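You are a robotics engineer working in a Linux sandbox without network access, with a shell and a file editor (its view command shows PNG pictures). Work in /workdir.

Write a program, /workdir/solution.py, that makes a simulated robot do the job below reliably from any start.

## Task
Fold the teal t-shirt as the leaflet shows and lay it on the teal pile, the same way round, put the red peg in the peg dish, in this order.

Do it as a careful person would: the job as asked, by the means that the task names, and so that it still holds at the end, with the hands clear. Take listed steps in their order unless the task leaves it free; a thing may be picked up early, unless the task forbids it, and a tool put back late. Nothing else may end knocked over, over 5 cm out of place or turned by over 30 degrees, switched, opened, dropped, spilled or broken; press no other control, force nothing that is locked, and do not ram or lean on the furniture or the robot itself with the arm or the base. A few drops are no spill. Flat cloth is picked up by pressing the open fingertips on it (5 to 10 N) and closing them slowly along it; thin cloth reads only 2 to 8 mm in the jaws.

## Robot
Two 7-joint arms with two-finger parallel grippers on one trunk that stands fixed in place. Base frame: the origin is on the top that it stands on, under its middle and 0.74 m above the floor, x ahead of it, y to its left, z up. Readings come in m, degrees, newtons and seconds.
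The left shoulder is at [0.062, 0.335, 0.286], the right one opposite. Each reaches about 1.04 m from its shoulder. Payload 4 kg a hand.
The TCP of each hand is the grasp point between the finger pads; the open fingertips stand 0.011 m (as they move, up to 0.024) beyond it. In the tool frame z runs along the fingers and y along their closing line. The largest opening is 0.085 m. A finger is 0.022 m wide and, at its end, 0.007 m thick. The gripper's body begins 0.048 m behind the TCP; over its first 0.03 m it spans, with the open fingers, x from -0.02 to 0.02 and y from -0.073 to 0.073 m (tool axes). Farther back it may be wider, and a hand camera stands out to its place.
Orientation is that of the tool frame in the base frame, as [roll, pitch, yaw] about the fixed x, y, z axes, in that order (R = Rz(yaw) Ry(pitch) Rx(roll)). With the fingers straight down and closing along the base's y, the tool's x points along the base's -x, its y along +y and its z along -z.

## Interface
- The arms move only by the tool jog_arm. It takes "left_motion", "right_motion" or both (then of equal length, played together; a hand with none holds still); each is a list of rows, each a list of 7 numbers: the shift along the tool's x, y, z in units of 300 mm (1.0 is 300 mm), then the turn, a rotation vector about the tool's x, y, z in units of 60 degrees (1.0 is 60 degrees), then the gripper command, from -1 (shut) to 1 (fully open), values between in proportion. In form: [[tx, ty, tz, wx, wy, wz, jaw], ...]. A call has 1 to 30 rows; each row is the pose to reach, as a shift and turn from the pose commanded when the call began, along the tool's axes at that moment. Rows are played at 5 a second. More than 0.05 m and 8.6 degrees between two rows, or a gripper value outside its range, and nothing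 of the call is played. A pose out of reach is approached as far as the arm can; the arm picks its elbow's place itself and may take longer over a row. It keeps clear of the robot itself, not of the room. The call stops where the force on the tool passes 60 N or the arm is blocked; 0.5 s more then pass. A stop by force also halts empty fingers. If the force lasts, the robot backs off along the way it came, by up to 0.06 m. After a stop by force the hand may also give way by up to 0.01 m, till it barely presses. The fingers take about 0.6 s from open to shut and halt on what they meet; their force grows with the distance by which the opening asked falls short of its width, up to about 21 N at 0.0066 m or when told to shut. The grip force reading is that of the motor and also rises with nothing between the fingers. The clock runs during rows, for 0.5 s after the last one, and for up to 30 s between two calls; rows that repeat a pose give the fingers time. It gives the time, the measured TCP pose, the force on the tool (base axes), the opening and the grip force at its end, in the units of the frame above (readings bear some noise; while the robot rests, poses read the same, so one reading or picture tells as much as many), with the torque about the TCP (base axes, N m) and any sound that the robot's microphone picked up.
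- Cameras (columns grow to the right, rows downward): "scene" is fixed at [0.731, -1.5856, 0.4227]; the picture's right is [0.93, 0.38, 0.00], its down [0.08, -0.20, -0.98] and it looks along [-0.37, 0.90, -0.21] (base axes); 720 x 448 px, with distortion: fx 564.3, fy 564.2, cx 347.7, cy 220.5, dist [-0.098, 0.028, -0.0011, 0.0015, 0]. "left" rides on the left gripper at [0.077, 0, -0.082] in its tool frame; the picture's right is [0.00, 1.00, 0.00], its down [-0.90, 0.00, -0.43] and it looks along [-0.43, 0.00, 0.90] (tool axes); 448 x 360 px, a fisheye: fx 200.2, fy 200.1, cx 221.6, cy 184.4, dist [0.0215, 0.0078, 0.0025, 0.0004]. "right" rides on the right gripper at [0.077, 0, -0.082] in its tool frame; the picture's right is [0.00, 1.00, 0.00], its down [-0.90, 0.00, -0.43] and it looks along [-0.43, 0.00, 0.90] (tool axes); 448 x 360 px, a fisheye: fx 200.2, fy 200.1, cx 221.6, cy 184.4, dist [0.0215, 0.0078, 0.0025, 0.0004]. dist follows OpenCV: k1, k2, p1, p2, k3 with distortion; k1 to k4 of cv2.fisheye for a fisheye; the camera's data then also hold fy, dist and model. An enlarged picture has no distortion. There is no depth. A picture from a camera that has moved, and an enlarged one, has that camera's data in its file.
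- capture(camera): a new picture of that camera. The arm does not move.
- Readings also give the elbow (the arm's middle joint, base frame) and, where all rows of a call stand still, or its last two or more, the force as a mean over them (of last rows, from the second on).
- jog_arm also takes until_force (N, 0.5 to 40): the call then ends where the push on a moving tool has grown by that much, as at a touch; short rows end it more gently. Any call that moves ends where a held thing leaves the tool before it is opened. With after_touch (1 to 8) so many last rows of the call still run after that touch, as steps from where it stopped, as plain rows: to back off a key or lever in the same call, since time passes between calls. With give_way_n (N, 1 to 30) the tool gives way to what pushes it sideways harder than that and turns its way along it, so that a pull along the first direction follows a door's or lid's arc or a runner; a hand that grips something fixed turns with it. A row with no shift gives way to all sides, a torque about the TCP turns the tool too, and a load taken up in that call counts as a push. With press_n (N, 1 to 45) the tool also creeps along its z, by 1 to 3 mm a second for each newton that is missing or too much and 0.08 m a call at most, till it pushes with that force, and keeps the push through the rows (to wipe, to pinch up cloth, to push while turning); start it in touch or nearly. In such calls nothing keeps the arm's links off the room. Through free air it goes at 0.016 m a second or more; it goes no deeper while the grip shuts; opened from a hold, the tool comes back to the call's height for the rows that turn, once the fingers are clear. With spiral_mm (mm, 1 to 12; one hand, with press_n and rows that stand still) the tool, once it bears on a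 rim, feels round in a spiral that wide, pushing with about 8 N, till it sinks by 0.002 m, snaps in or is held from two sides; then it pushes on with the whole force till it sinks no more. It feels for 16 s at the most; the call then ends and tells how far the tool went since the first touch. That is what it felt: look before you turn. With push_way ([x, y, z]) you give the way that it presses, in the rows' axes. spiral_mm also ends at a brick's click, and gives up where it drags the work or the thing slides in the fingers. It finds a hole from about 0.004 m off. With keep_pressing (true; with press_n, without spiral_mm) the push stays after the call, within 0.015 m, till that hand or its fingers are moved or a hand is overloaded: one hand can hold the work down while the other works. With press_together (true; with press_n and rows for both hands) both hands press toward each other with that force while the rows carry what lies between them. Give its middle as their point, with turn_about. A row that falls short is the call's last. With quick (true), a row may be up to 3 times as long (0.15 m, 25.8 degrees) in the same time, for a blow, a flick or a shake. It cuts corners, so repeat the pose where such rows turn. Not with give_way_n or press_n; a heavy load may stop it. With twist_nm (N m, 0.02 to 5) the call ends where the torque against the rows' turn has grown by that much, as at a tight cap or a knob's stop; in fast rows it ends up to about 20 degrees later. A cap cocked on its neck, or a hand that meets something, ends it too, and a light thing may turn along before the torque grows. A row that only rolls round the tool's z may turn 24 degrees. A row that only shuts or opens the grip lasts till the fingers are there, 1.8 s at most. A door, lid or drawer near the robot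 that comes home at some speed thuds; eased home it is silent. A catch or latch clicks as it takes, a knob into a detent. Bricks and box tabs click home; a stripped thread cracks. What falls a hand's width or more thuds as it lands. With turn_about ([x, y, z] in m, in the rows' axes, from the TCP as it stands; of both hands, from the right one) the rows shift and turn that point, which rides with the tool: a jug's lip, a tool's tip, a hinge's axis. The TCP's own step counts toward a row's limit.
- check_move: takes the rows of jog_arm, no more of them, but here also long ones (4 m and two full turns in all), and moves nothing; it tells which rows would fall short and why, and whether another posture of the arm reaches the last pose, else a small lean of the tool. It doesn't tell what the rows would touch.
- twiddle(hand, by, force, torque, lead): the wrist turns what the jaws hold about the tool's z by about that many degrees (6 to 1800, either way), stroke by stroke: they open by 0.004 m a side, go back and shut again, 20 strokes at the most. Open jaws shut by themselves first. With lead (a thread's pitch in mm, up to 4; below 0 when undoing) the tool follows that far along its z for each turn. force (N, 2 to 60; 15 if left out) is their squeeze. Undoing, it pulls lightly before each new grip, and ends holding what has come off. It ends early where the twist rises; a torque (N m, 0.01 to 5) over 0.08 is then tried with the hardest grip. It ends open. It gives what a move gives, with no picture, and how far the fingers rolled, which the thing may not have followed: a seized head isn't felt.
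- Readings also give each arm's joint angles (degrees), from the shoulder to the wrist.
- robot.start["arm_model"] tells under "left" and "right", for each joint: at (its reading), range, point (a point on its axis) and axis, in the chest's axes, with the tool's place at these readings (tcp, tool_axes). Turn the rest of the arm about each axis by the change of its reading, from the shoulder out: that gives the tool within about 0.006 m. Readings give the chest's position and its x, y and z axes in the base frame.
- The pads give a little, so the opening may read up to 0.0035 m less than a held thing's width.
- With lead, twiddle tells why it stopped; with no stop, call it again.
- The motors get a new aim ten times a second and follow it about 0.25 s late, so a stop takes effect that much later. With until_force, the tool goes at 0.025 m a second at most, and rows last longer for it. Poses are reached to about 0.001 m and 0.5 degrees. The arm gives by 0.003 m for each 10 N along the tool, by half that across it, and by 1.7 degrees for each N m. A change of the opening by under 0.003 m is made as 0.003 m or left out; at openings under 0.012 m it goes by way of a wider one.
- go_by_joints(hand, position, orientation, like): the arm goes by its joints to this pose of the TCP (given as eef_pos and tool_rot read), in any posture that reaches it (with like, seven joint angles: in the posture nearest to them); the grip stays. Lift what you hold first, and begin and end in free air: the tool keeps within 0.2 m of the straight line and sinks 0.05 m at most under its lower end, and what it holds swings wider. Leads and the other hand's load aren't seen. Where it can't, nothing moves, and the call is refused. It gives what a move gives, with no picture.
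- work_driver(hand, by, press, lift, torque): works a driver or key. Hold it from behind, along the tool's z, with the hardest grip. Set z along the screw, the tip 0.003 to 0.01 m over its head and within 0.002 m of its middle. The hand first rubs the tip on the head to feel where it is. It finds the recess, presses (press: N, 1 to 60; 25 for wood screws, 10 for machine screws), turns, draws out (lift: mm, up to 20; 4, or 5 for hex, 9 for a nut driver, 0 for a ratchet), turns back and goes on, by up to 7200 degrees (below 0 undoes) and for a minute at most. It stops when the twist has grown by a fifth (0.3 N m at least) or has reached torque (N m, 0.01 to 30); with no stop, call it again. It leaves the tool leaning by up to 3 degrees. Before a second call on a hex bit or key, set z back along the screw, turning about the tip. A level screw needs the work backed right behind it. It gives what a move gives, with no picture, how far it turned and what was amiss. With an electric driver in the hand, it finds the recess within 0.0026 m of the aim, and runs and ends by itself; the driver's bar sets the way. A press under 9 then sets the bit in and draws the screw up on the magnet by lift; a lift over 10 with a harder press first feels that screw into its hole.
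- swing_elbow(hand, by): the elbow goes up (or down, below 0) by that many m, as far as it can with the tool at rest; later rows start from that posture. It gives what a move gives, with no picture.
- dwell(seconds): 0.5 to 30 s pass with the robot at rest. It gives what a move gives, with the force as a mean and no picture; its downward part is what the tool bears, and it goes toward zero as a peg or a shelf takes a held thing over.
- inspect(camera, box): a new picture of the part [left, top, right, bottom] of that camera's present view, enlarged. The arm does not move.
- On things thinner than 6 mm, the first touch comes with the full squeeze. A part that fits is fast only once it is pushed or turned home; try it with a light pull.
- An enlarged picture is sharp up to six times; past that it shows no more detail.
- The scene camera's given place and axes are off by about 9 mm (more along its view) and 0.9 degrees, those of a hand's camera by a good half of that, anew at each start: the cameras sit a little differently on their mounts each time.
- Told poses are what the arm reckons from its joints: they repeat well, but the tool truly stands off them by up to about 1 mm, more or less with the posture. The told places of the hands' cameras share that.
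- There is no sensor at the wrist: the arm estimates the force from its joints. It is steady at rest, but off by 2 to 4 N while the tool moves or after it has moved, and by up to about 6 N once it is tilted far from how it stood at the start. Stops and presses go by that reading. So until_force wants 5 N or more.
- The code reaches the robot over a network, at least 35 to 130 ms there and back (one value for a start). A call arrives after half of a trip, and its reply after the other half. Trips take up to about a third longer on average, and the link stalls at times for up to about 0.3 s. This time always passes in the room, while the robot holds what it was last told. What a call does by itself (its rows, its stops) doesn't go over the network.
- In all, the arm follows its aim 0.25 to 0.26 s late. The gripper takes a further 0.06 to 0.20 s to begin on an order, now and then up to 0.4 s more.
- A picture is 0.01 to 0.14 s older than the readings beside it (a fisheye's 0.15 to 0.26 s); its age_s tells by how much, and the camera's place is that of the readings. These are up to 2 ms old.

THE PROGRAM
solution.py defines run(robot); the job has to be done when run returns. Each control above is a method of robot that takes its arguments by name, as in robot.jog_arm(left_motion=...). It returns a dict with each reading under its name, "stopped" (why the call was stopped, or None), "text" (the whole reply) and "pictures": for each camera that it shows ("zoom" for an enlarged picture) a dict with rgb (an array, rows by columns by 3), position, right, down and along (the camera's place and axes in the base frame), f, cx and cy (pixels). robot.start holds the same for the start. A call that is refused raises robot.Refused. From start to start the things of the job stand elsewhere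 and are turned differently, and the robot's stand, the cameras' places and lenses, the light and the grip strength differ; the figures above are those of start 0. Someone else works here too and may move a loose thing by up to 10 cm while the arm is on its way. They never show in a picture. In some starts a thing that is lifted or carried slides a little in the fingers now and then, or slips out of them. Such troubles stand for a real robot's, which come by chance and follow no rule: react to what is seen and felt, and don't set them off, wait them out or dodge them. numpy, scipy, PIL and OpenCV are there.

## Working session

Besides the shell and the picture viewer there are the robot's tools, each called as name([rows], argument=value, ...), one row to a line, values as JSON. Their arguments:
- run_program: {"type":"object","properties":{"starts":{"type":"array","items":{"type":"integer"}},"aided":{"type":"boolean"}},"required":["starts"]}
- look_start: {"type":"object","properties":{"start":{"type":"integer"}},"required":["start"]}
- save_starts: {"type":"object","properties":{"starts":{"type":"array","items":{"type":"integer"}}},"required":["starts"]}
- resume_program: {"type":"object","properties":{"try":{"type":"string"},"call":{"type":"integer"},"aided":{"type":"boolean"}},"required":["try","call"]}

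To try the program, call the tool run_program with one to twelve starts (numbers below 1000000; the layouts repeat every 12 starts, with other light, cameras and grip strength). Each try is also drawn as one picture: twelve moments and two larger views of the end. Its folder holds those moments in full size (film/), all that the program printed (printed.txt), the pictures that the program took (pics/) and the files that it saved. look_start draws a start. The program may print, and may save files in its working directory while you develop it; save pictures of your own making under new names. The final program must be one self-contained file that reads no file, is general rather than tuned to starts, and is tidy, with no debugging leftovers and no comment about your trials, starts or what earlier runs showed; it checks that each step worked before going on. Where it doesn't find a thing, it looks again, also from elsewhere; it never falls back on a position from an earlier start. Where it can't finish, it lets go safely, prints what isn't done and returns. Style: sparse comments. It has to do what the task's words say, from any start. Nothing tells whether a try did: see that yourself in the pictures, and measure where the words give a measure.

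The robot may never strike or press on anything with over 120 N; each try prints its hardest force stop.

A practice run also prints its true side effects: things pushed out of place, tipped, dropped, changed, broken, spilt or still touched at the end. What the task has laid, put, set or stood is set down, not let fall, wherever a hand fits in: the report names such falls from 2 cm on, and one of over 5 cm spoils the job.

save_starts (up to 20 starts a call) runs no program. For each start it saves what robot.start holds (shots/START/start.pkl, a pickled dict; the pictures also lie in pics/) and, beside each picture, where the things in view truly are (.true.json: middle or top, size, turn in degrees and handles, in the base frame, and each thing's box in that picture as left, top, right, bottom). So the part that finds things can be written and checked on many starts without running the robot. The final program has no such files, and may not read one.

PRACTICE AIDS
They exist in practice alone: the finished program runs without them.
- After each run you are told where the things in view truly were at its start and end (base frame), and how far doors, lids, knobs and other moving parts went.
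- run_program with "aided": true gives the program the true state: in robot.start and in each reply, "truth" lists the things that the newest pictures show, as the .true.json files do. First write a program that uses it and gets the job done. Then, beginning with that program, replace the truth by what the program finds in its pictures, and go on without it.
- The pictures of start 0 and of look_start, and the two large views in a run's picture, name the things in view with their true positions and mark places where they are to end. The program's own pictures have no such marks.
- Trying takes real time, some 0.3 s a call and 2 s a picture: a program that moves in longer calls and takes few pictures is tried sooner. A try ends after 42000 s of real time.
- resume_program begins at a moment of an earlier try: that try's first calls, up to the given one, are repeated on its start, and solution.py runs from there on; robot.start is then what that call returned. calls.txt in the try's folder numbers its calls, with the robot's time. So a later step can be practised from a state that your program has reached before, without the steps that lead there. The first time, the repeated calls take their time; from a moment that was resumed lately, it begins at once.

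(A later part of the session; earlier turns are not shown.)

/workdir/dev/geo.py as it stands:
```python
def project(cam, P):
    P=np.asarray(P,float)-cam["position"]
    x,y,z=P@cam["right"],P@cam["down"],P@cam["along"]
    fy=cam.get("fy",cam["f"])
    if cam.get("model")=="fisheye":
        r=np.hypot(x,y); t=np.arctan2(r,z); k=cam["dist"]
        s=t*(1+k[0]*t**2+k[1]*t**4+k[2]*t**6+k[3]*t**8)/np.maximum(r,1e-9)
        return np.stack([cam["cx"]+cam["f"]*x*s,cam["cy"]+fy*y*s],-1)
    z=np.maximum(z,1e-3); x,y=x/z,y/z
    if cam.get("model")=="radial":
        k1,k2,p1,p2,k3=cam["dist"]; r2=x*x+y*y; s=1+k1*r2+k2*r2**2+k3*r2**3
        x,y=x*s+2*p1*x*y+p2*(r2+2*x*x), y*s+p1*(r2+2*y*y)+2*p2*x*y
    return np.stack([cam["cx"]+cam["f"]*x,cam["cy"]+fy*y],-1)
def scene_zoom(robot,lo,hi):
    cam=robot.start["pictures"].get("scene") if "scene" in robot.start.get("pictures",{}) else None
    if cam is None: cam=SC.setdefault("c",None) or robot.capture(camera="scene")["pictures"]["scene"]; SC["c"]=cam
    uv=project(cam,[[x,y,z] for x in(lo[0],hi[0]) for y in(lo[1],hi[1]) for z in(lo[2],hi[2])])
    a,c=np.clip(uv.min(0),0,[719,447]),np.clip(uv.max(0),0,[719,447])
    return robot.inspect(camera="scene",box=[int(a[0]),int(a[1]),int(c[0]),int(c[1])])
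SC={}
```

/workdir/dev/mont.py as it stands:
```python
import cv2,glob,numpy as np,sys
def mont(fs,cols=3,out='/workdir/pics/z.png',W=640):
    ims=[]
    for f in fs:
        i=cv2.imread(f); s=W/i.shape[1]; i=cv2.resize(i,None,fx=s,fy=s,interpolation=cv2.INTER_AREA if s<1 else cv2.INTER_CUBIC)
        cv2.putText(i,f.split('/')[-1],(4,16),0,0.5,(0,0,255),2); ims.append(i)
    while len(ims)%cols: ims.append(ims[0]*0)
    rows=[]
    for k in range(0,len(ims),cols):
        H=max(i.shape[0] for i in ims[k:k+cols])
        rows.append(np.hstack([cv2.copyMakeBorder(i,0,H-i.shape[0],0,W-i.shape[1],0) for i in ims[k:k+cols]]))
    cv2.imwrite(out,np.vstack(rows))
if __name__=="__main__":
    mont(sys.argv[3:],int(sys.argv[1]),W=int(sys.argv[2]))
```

run_program(starts=[1,8,3], aided=true)

```text
start 1: the program ran to its end; ended at 20 s after 13 calls; force stops 0; side effects: none; picture: runs/006_start1/film.png
truly, at the start (base frame, m): teal t-shirt middle [0.36, -0.309, 0.002], its own corners (two of the hem, then the upper outer ends) [[0.593, -0.473, 0.002], [0.59, -0.14, 0.002], [0.243, -0.058, 0.003], [0.248, -0.563, 0.003]], the middle of its top edge [0.157, -0.311, 0.002], 100% lying open; red peg middle [0.248, 0.06, 0.008], turned 9.0 degrees; peg dish middle [0.181, 0.198, 0.018], turned -110.0 degrees; folded teal t-shirt middle [0.459, 0.154, 0.031], turned 90.0 degrees; folded teal t-shirt middle [0.449, 0.151, 0.01], turned 87.0 degrees; washing basket middle [0.39, -0.71, 0.03], turned 90.0 degrees
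truly, at the end (base frame, m): teal t-shirt middle [0.366, -0.297, 0.002], its own corners (two of the hem, then the upper outer ends) [[0.604, -0.451, 0.002], [0.588, -0.122, 0.002], [0.241, -0.051, 0.002], [0.264, -0.553, 0.002]], the middle of its top edge [0.164, -0.306, 0.002], 100% lying open; red peg middle [0.248, 0.06, 0.008], turned 9.0 degrees; peg dish middle [0.181, 0.198, 0.018], turned -110.0 degrees; folded teal t-shirt middle [0.459, 0.154, 0.031], turned 90.0 degrees; folded teal t-shirt middle [0.449, 0.151, 0.01], turned 87.0 degrees; washing basket middle [0.39, -0.71, 0.03], turned 90.0 degrees
-0.404 1798627088.230098
w 0.04 inset 0.0
 t=2.4 | l [0.5421 0.0262 0.3283] [-179.9    0.   179.8] F[0. 0. 0.] w=0.0851 g=0.0 | r [ 0.4895 -0.1403  0.0403] [-179.9    0.2 -179.3] F[0.8 0.8 0.5] w=0.0403 g=0.2
1798627097.0380907
STOP stopped in row 4 (right hand): the force on the tool changed by as much as was asked; the commanded pose now lies on the row's line, as far along as the tool got
 t=4.2 | l [0.5421 0.0261 0.3282] [-179.9    0.   179.8] F[-0.1  0.   0.1] w=0.0851 g=0.1 | r [ 0.4904 -0.141   0.0241] [-179.9    0.2 -179.4] F[ 0.8 -0.4  0.9] w=0.0403 g=0.8
1798627120.483947
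 t=11.6 | l [0.5421 0.0261 0.3282] [-179.9    0.   179.8] F[-0.1  0.   0.1] w=0.0851 g=0.1 | r [ 0.4911 -0.1416  0.0257] [ 180.     0.4 -179.2] F[ 0.9 -1.3  6.3] w=0.0 g=8.8
1798627325.1408749
1798627330.8871925
 t=13.4 | l [0.5421 0.026  0.3285] [-179.9    0.   179.8] F[-0.1 -0.1  0.2] w=0.0851 g=0.0 | r [ 0.4899 -0.2095  0.0776] [ 164.8   -0.2 -179.5] F[0.7 0.7 0.3] w=0.0 g=8.8
1798627349.5520282
 t=15.0 | l [0.5421 0.0263 0.3284] [-179.9    0.   179.8] F[ 0.  -0.3  0. ] w=0.0851 g=0.1 | r [ 0.4914 -0.287   0.0344] [ 140.    -0.3 -179.3] F[0.2 0.4 0.3] w=0.0 g=9.4
1798627357.5194206
1798627360.6274192
 t=19.3 | l [0.5422 0.0262 0.3279] [180.   -0.1 179.8] F[ 0.1 -0.4 -0.7] w=0.0851 g=0.1 | r [ 0.4913 -0.3412  0.1993] [ 179.9    0.2 -179.6] F[-0.7 -0.1 -0.4] w=0.0347 g=0.0
1798627400.9605937

start 8: the program ran to its end; ended at 20 s after 13 calls; force stops 0; side effects: none; picture: runs/006_start8/film.png
truly, at the start (base frame, m): teal t-shirt middle [0.344, -0.289, 0.002], its own corners (two of the hem, then the upper outer ends) [[0.576, -0.455, 0.002], [0.575, -0.122, 0.002], [0.229, -0.037, 0.003], [0.229, -0.542, 0.003]], the middle of its top edge [0.141, -0.289, 0.002], 100% lying open; red peg middle [0.152, 0.009, 0.008], turned -81.0 degrees; peg dish middle [0.055, 0.164, 0.018], turned 47.0 degrees; folded teal t-shirt middle [0.421, 0.088, 0.031], turned 76.0 degrees; folded teal t-shirt middle [0.412, 0.088, 0.01], turned 73.0 degrees; washing basket middle [0.39, -0.71, 0.03], turned 90.0 degrees
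truly, at the end (base frame, m): teal t-shirt middle [0.354, -0.295, 0.004], its own corners (two of the hem, then the upper outer ends) [[0.585, -0.438, 0.002], [0.529, -0.189, 0.02], [0.29, -0.067, 0.002], [0.242, -0.534, 0.002]], the middle of its top edge [0.149, -0.283, 0.002], 87% lying open; red peg middle [0.152, 0.009, 0.008], turned -81.0 degrees; peg dish middle [0.055, 0.164, 0.018], turned 47.0 degrees; folded teal t-shirt middle [0.421, 0.088, 0.031], turned 76.0 degrees; folded teal t-shirt middle [0.412, 0.088, 0.01], turned 73.0 degrees; washing basket middle [0.39, -0.71, 0.03], turned 90.0 degrees
-0.414 1798627088.226661
w 0.035 inset 0.022
 t=2.9 | l [ 0.5413 -0.0503  0.3256] [-180.     0.1 -180. ] F[ 0.3  0.9 -0.1] w=0.0852 g=0.1 | r [ 0.4752 -0.1445  0.0407] [-180.     0.2 -179.8] F[-2.1  0.2  0.3] w=0.0351 g=0.0
1798627101.3297932
STOP stopped in row 4 (right hand): the force on the tool changed by as much as was asked; the commanded pose now lies on the row's line, as far along as the tool got
 t=4.5 | l [ 0.5413 -0.0503  0.3257] [-180.     0.1 -180. ] F[0.2 0.9 0.1] w=0.0852 g=0.0 | r [ 0.4755 -0.1443  0.0255] [-179.9    0.1 -179.8] F[-0.8 -0.8  0.8] w=0.0357 g=0.1
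1798627126.0074806
 t=11.9 | l [ 0.5412 -0.0502  0.3257] [-180.     0.1 -180. ] F[0.1 0.8 0.1] w=0.0852 g=0.1 | r [ 0.4769 -0.1451  0.0263] [179.9   0.4 179.9] F[-0.3 -3.3  7. ] w=0.0069 g=3.4
1798627356.2334204
1798627360.292945
 t=14.0 | l [ 0.5413 -0.0503  0.3255] [-180.     0.1 -180. ] F[ 0.8  1.5 -1. ] w=0.0852 g=0.0 | r [ 0.4736 -0.2124  0.0746] [ 165.1   -0.3 -179.8] F[-0.3  0.3  0.3] w=0.0036 g=30.4
1798627454.8950682
 t=15.6 | l [ 0.5413 -0.0502  0.3259] [-180.     0.1 -180. ] F[ 1.2  1.2 -0.8] w=0.0852 g=0.1 | r [ 0.4755 -0.2674  0.0351] [ 139.7    0.  -179.9] F[ 0.7 -1.3  1.2] w=0.0036 g=30.8
1798627534.3345196
1798627541.1583185
 t=19.6 | l [ 0.5413 -0.0503  0.3253] [-180.    0. -180.] F[ 0.6  0.  -1.5] w=0.0852 g=0.1 | r [ 0.4757 -0.3218  0.2003] [-179.7   -0.1  179.9] F[-1.   1.5 -0.3] w=0.0357 g=0.1
1798627605.8324733

start 3: the program ran to its end; ended at 19 s after 13 calls; force stops 0; side effects: none; picture: runs/006_start3/film.png
truly, at the start (base frame, m): teal t-shirt middle [0.358, -0.275, 0.002], its own corners (two of the hem, then the upper outer ends) [[0.583, -0.45, 0.002], [0.595, -0.117, 0.002], [0.253, -0.019, 0.002], [0.234, -0.523, 0.003]], the middle of its top edge [0.155, -0.267, 0.002], 100% lying open; red peg middle [0.165, 0.018, 0.008], turned 167.0 degrees; peg dish middle [0.098, 0.151, 0.018], turned 89.0 degrees; folded teal t-shirt middle [0.429, 0.189, 0.031], turned 95.0 degrees; washing basket middle [0.39, -0.71, 0.03], turned 90.0 degrees; folded teal t-shirt middle [0.417, 0.182, 0.01], turned 92.0 degrees
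truly, at the end (base frame, m): teal t-shirt middle [0.364, -0.264, 0.002], its own corners (two of the hem, then the upper outer ends) [[0.594, -0.429, 0.002], [0.595, -0.102, 0.002], [0.253, -0.012, 0.002], [0.25, -0.515, 0.002]], the middle of its top edge [0.162, -0.263, 0.002], 100% lying open; red peg middle [0.165, 0.018, 0.008], turned 167.0 degrees; peg dish middle [0.098, 0.151, 0.018], turned 89.0 degrees; folded teal t-shirt middle [0.429, 0.189, 0.031], turned 95.0 degrees; folded teal t-shirt middle [0.417, 0.182, 0.01], turned 92.0 degrees; washing basket middle [0.39, -0.71, 0.03], turned 90.0 degrees
-0.48 1798627090.7257438
w 0.04 inset 0.0
 t=3.5 | l [ 0.5433 -0.0113  0.3323] [180.   0. 180.] F[ 0.2  0.3 -0.2] w=0.0852 g=0.1 | r [ 0.4954 -0.1138  0.04  ] [179.9   0.1 177.8] F[ 1.3 -0.9  1.3] w=0.04 g=0.1
1798627102.8591013
STOP stopped in row 4 (right hand): the force on the tool changed by as much as was asked; the commanded pose now lies on the row's line, as far along as the tool got
 t=5.0 | l [ 0.5433 -0.011   0.3324] [180.   0. 180.] F[ 0.2  0.2 -0.1] w=0.0852 g=0.1 | r [ 0.4949 -0.1126  0.0251] [-180.     0.   177.8] F[-0.3 -0.9  4.5] w=0.04 g=0.0
1798627123.8585064
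 t=12.0 | l [ 0.5433 -0.011   0.3324] [180.   0. 180.] F[ 0.2  0.3 -0.2] w=0.0852 g=0.2 | r [ 0.4953 -0.1128  0.026 ] [179.9   0.4 178.1] F[ 1.4 -1.7  7.2] w=0.0 g=3.6
1798627327.869885
1798627331.5553129
 t=13.4 | l [ 0.5433 -0.0112  0.3327] [-179.9    0.1  180. ] F[-0.2  0.5  0. ] w=0.0852 g=0.1 | r [ 0.4922 -0.1827  0.0798] [164.9  -0.3 177.7] F[-0.2 -0.7  1.5] w=0.0 g=4.0
1798627349.14082
 t=14.9 | l [ 0.5432 -0.0112  0.3328] [180.    0.1 180. ] F[0.1 0.8 0. ] w=0.0852 g=0.1 | r [ 0.4894 -0.2588  0.0346] [140.1   0.3 177.9] F[ 0.9 -0.2  1.3] w=0.0 g=3.8
1798627355.084585
1798627357.748893
 t=18.8 | l [ 0.5432 -0.0107  0.3321] [180.   0. 180.] F[0.1 1.  0.1] w=0.0852 g=0.1 | r [ 0.4881 -0.3133  0.2006] [-179.9   -0.2  177.6] F[-0.5  1.2  2.2] w=0.0348 g=0.0
1798627395.422482
```

```bash
cd /workdir; ls -la --time-style=full-iso runs/00[6-9]*; cat runs/00[6-9]*/printed.txt
```

```text
runs/006_start1:
total 1240
drwxr-xr-x 4 agent agent    4096 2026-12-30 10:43:37.297816980 +0000 .
drwxr-xr-x 9 agent agent    4096 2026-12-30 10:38:09.745803164 +0000 ..
-rw-r--r-- 1 agent agent     223 1970-01-01 00:00:00.000000000 +0000 calls.txt
drwxr-xr-x 2 agent agent    4096 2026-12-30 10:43:37.289816979 +0000 film
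-rw-r--r-- 1 agent agent 1234338 1970-01-01 00:00:00.000000000 +0000 film.png
drwxr-xr-x 2 agent agent    4096 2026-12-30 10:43:24.028290379 +0000 pics
-rw-r--r-- 1 agent agent    1393 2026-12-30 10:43:20.957798653 +0000 printed.txt
-rw-r--r-- 1 agent agent    5939 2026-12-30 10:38:07.138948062 +0000 solution.py

runs/006_start3:
total 1268
drwxr-xr-x 4 agent agent    4096 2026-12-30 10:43:32.817816791 +0000 .
drwxr-xr-x 9 agent agent    4096 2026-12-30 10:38:09.745803164 +0000 ..
-rw-r--r-- 1 agent agent     223 1970-01-01 00:00:00.000000000 +0000 calls.txt
drwxr-xr-x 2 agent agent    4096 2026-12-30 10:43:32.805816790 +0000 film
-rw-r--r-- 1 agent agent 1265553 1970-01-01 00:00:00.000000000 +0000 film.png
drwxr-xr-x 2 agent agent    4096 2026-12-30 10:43:18.926505620 +0000 pics
-rw-r--r-- 1 agent agent    1375 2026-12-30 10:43:15.419596281 +0000 printed.txt
-rw-r--r-- 1 agent agent    5939 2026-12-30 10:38:09.754478253 +0000 solution.py

runs/006_start8:
total 1272
drwxr-xr-x 4 agent agent    4096 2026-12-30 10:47:00.605825555 +0000 .
drwxr-xr-x 9 agent agent    4096 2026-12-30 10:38:09.745803164 +0000 ..
-rw-r--r-- 1 agent agent     223 1970-01-01 00:00:00.000000000 +0000 calls.txt
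drwxr-xr-x 2 agent agent    4096 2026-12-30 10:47:00.597825555 +0000 film
-rw-r--r-- 1 agent agent 1266350 1970-01-01 00:00:00.000000000 +0000 film.png
drwxr-xr-x 2 agent agent    4096 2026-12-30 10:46:47.920165863 +0000 pics
-rw-r--r-- 1 agent agent    1431 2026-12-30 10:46:45.829769708 +0000 printed.txt
-rw-r--r-- 1 agent agent    5939 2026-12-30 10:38:06.749350893 +0000 solution.py
-0.404 1798627088.230098
w 0.04 inset 0.0
 t=2.4 | l [0.5421 0.0262 0.3283] [-179.9    0.   179.8] F[0. 0. 0.] w=0.0851 g=0.0 | r [ 0.4895 -0.1403  0.0403] [-179.9    0.2 -179.3] F[0.8 0.8 0.5] w=0.0403 g=0.2
1798627097.0380907
STOP stopped in row 4 (right hand): the force on the tool changed by as much as was asked; the commanded pose now lies on the row's line, as far along as the tool got
 t=4.2 | l [0.5421 0.0261 0.3282] [-179.9    0.   179.8] F[-0.1  0.   0.1] w=0.0851 g=0.1 | r [ 0.4904 -0.141   0.0241] [-179.9    0.2 -179.4] F[ 0.8 -0.4  0.9] w=0.0403 g=0.8
1798627120.483947
 t=11.6 | l [0.5421 0.0261 0.3282] [-179.9    0.   179.8] F[-0.1  0.   0.1] w=0.0851 g=0.1 | r [ 0.4911 -0.1416  0.0257] [ 180.     0.4 -179.2] F[ 0.9 -1.3  6.3] w=0.0 g=8.8
1798627325.1408749
1798627330.8871925
 t=13.4 | l [0.5421 0.026  0.3285] [-179.9    0.   179.8] F[-0.1 -0.1  0.2] w=0.0851 g=0.0 | r [ 0.4899 -0.2095  0.0776] [ 164.8   -0.2 -179.5] F[0.7 0.7 0.3] w=0.0 g=8.8
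1798627349.5520282
 t=15.0 | l [0.5421 0.0263 0.3284] [-179.9    0.   179.8] F[ 0.  -0.3  0. ] w=0.0851 g=0.1 | r [ 0.4914 -0.287   0.0344] [ 140.    -0.3 -179.3] F[0.2 0.4 0.3] w=0.0 g=9.4
1798627357.5194206
1798627360.6274192
 t=19.3 | l [0.5422 0.0262 0.3279] [180.   -0.1 179.8] F[ 0.1 -0.4 -0.7] w=0.0851 g=0.1 | r [ 0.4913 -0.3412  0.1993] [ 179.9    0.2 -179.6] F[-0.7 -0.1 -0.4] w=0.0347 g=0.0
1798627400.9605937
-0.48 1798627090.7257438
w 0.04 inset 0.0
 t=3.5 | l [ 0.5433 -0.0113  0.3323] [180.   0. 180.] F[ 0.2  0.3 -0.2] w=0.0852 g=0.1 | r [ 0.4954 -0.1138  0.04  ] [179.9   0.1 177.8] F[ 1.3 -0.9  1.3] w=0.04 g=0.1
1798627102.8591013
STOP stopped in row 4 (right hand): the force on the tool changed by as much as was asked; the commanded pose now lies on the row's line, as far along as the tool got
 t=5.0 | l [ 0.5433 -0.011   0.3324] [180.   0. 180.] F[ 0.2  0.2 -0.1] w=0.0852 g=0.1 | r [ 0.4949 -0.1126  0.0251] [-180.     0.   177.8] F[-0.3 -0.9  4.5] w=0.04 g=0.0
1798627123.8585064
 t=12.0 | l [ 0.5433 -0.011   0.3324] [180.   0. 180.] F[ 0.2  0.3 -0.2] w=0.0852 g=0.2 | r [ 0.4953 -0.1128  0.026 ] [179.9   0.4 178.1] F[ 1.4 -1.7  7.2] w=0.0 g=3.6
1798627327.869885
1798627331.5553129
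 t=13.4 | l [ 0.5433 -0.0112  0.3327] [-179.9    0.1  180. ] F[-0.2  0.5  0. ] w=0.0852 g=0.1 | r [ 0.4922 -0.1827  0.0798] [164.9  -0.3 177.7] F[-0.2 -0.7  1.5] w=0.0 g=4.0
1798627349.14082
 t=14.9 | l [ 0.5432 -0.0112  0.3328] [180.    0.1 180. ] F[0.1 0.8 0. ] w=0.0852 g=0.1 | r [ 0.4894 -0.2588  0.0346] [140.1   0.3 177.9] F[ 0.9 -0.2  1.3] w=0.0 g=3.8
1798627355.084585
1798627357.748893
 t=18.8 | l [ 0.5432 -0.0107  0.3321] [180.   0. 180.] F[0.1 1.  0.1] w=0.0852 g=0.1 | r [ 0.4881 -0.3133  0.2006] [-179.9   -0.2  177.6] F[-0.5  1.2  2.2] w=0.0348 g=0.0
1798627395.422482
-0.414 1798627088.226661
w 0.035 inset 0.022
 t=2.9 | l [ 0.5413 -0.0503  0.3256] [-180.     0.1 -180. ] F[ 0.3  0.9 -0.1] w=0.0852 g=0.1 | r [ 0.4752 -0.1445  0.0407] [-180.     0.2 -179.8] F[-2.1  0.2  0.3] w=0.0351 g=0.0
1798627101.3297932
STOP stopped in row 4 (right hand): the force on the tool changed by as much as was asked; the commanded pose now lies on the row's line, as far along as the tool got
 t=4.5 | l [ 0.5413 -0.0503  0.3257] [-180.     0.1 -180. ] F[0.2 0.9 0.1] w=0.0852 g=0.0 | r [ 0.4755 -0.1443  0.0255] [-179.9    0.1 -179.8] F[-0.8 -0.8  0.8] w=0.0357 g=0.1
1798627126.0074806
 t=11.9 | l [ 0.5412 -0.0502  0.3257] [-180.     0.1 -180. ] F[0.1 0.8 0.1] w=0.0852 g=0.1 | r [ 0.4769 -0.1451  0.0263] [179.9   0.4 179.9] F[-0.3 -3.3  7. ] w=0.0069 g=3.4
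1798627356.2334204
1798627360.292945
 t=14.0 | l [ 0.5413 -0.0503  0.3255] [-180.     0.1 -180. ] F[ 0.8  1.5 -1. ] w=0.0852 g=0.0 | r [ 0.4736 -0.2124  0.0746] [ 165.1   -0.3 -179.8] F[-0.3  0.3  0.3] w=0.0036 g=30.4
1798627454.8950682
 t=15.6 | l [ 0.5413 -0.0502  0.3259] [-180.     0.1 -180. ] F[ 1.2  1.2 -0.8] w=0.0852 g=0.1 | r [ 0.4755 -0.2674  0.0351] [ 139.7    0.  -179.9] F[ 0.7 -1.3  1.2] w=0.0036 g=30.8
1798627534.3345196
1798627541.1583185
 t=19.6 | l [ 0.5413 -0.0503  0.3253] [-180.    0. -180.] F[ 0.6  0.  -1.5] w=0.0852 g=0.1 | r [ 0.4757 -0.3218  0.2003] [-179.7   -0.1  179.9] F[-1.   1.5 -0.3] w=0.0357 g=0.1
1798627605.8324733
```

```bash
cd /workdir; python3 dev/mont.py 3 560 $(ls runs/006_start8/pics/*png | tail -n +4) $(ls runs/006_start3/pics/*png | tail -n +4 | head -3); cat runs/006_start8/calls.txt; python3 -c "import mujoco; print(mujoco.__version__)"
```

```text
1 2.9 s jog_arm
2 4.5 s jog_arm
3 11.9 s jog_arm
4 11.9 s capture
5 14.0 s jog_arm
6 14.1 s capture
7 15.6 s jog_arm
8 15.7 s capture
9 15.7 s inspect
10 17.5 s jog_arm
11 19.6 s jog_arm
12 19.6 s capture
13 19.7 s inspect
3.10.0
```

View /workdir/pics/z.png

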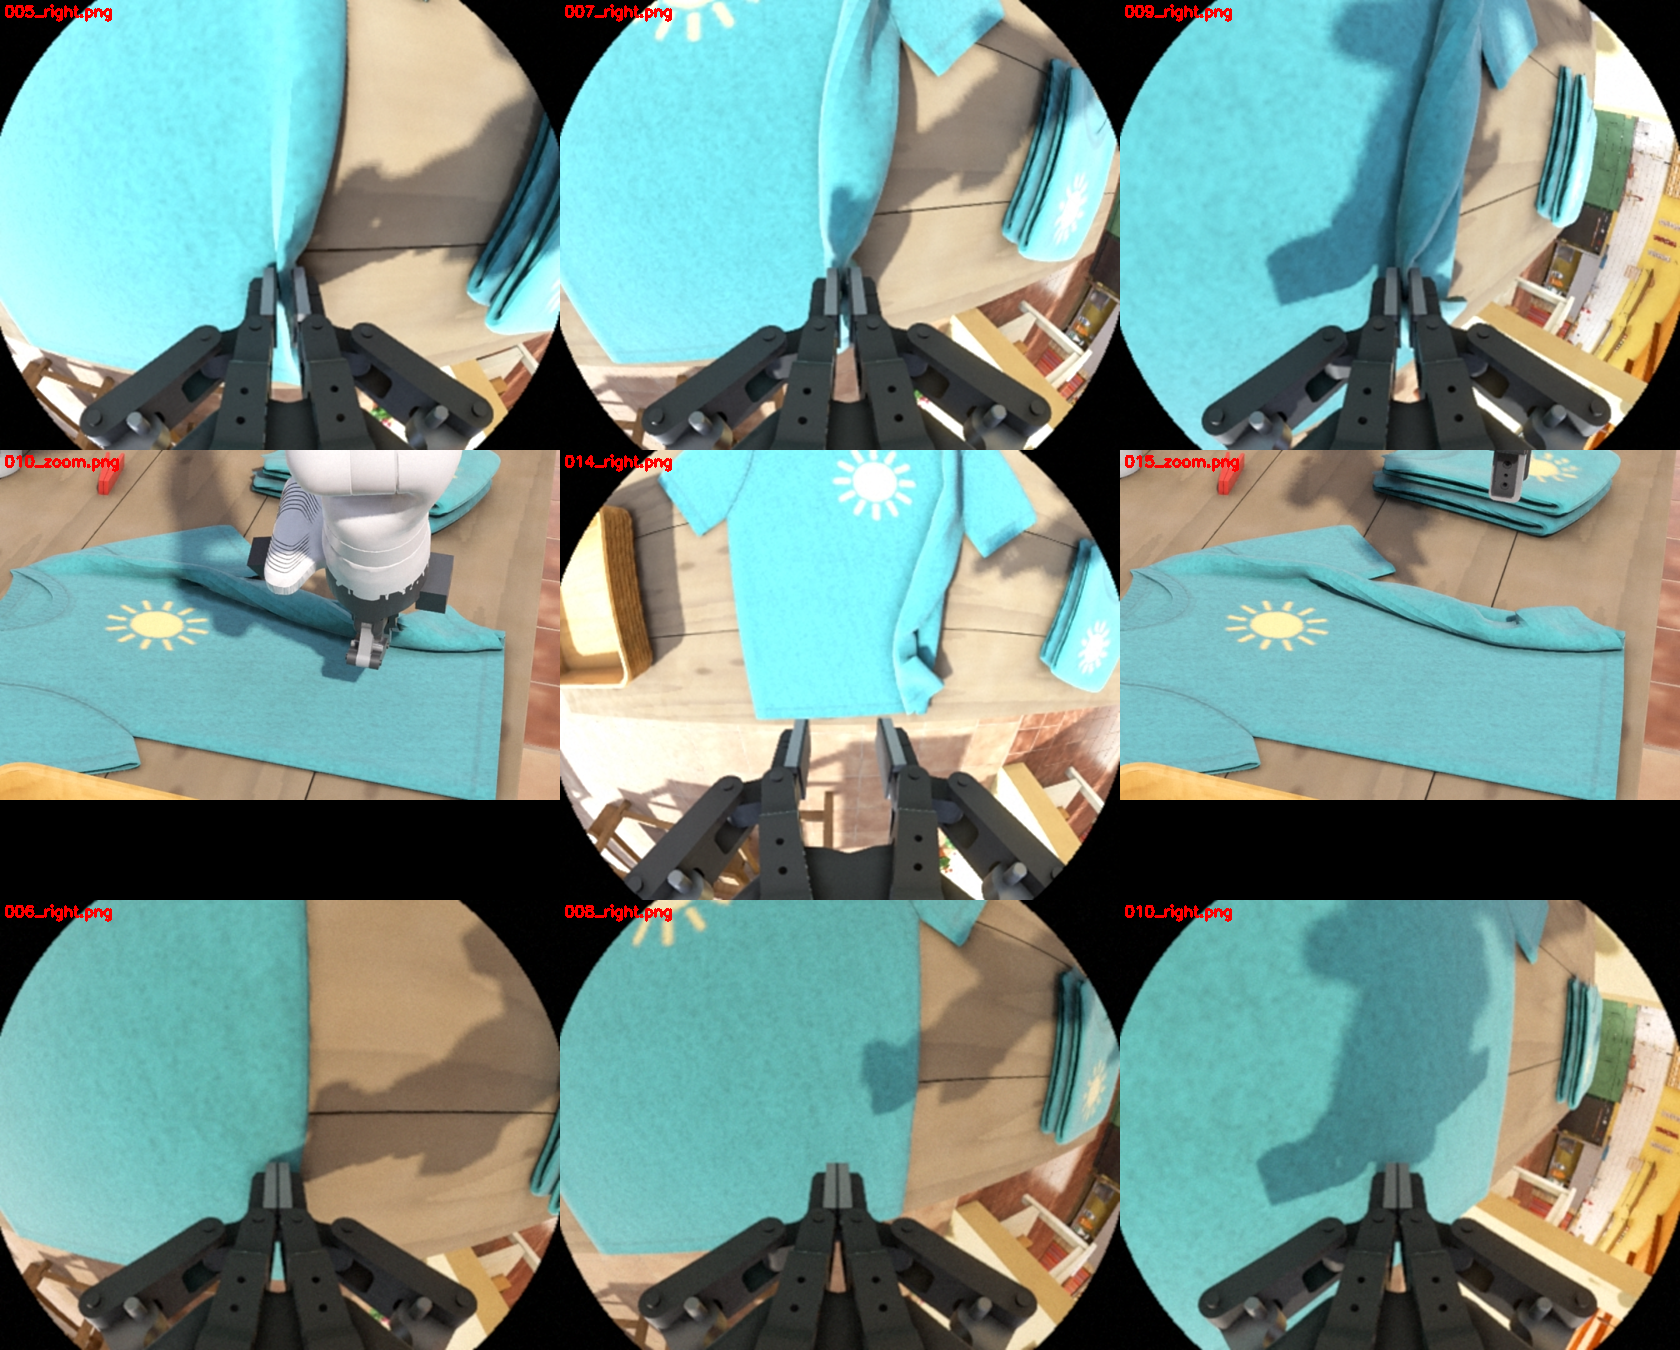

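```bash
cd /workdir; cat > dev/tools.py <<'E'
import json,cv2,numpy as np,glob,os
exec(open('/workdir/dev/geo.py').read())
def load(f):
    c=json.load(open(f[:-4]+'.json'))
    for k in('position','right','down','along','dist'):
        if k in c: c[k]=np.array(c[k],float)
    c['rgb']=cv2.imread(f)[...,::-1].copy(); return c
def ortho(cam,x0=0.05,x1=0.68,y0=-0.62,y1=0.35,res=0.001,z=0.003,grid=True):
    X,Y=np.meshgrid(np.arange(x0,x1,res),np.arange(y0,y1,res),indexing='ij')
    uv=project(cam,np.stack([X,Y,X*0+z],-1)).astype(np.float32)
    im=cv2.remap(cam['rgb'],uv[...,0],uv[...,1],cv2.INTER_CUBIC)[...,::-1].copy()
    if grid:
        o=im.copy()
        for x in np.arange(np.ceil(x0*20)/20,x1,0.05):
            r=int(round((x-x0)/res)); cv2.line(o,(0,r),(im.shape[1],r),(0,0,0),1); cv2.putText(im,'%.2f'%x,(0,r),0,0.35,(0,0,255),1)
        for y in np.arange(np.ceil(y0*20)/20,y1,0.05):
            r=int(round((y-y0)/res)); cv2.line(o,(r,0),(r,im.shape[0]),(0,0,0),1); cv2.putText(im,'%.2f'%y,(r,10),0,0.35,(0,0,255),1)
        im=cv2.addWeighted(im,0.8,o,0.2,0)
    return im
E
python3 -c "
exec(open('dev/tools.py').read())
c=load('runs/005_start3/pics/002_right.png')
cv2.imwrite('pics/z.png',ortho(c,-0.15,0.7,-0.95,0.45,0.001))
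im=ortho(c,0.1,0.65,-0.6,0.05,0.001,grid=False)
h=cv2.cvtColor(im,cv2.COLOR_BGR2HSV); m=((h[...,0]>75)&(h[...,0]<105)&(h[...,1]>60)).astype(np.uint8)
cs,_=cv2.findContours(m,0,1); k=max(cs,key=cv2.contourArea); p=cv2.approxPolyDP(k,3,True)[:,0]
P=np.c_[0.1+p[:,1]*.001,-0.6+p[:,0]*.001]
neck=np.array([0.155,-0.267]); u=np.array([0.589,-0.2835])-neck; u/=np.linalg.norm(u); v=np.array([-u[1],u[0]])
print(np.c_[P,(P-neck)@u,(P-neck)@v].round(3))
"
```

```text
[[ 0.243 -0.523  0.098 -0.252]
 [ 0.252 -0.525  0.107 -0.254]
 [ 0.334 -0.477  0.187 -0.203]
 [ 0.324 -0.447  0.176 -0.173]
 [ 0.329 -0.439  0.18  -0.165]
 [ 0.494 -0.445  0.346 -0.165]
 [ 0.508 -0.45   0.36  -0.169]
 [ 0.58  -0.448  0.432 -0.165]
 [ 0.593 -0.127  0.432  0.157]
 [ 0.548 -0.124  0.387  0.158]
 [ 0.532 -0.117  0.371  0.164]
 [ 0.489 -0.122  0.328  0.158]
 [ 0.343 -0.116  0.182  0.158]
 [ 0.338 -0.105  0.177  0.169]
 [ 0.35  -0.081  0.188  0.193]
 [ 0.347 -0.074  0.185  0.2  ]
 [ 0.273 -0.024  0.109  0.247]
 [ 0.266 -0.024  0.102  0.247]
 [ 0.257 -0.032  0.093  0.239]
 [ 0.208 -0.109  0.047  0.16 ]
 [ 0.164 -0.205  0.007  0.062]
 [ 0.154 -0.216 -0.003  0.051]
 [ 0.163 -0.241  0.007  0.026]
 [ 0.165 -0.275  0.01  -0.008]
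 [ 0.157 -0.309  0.004 -0.042]
 [ 0.149 -0.321 -0.004 -0.054]
 [ 0.162 -0.343  0.01  -0.076]
 [ 0.19  -0.425  0.041 -0.157]]
```

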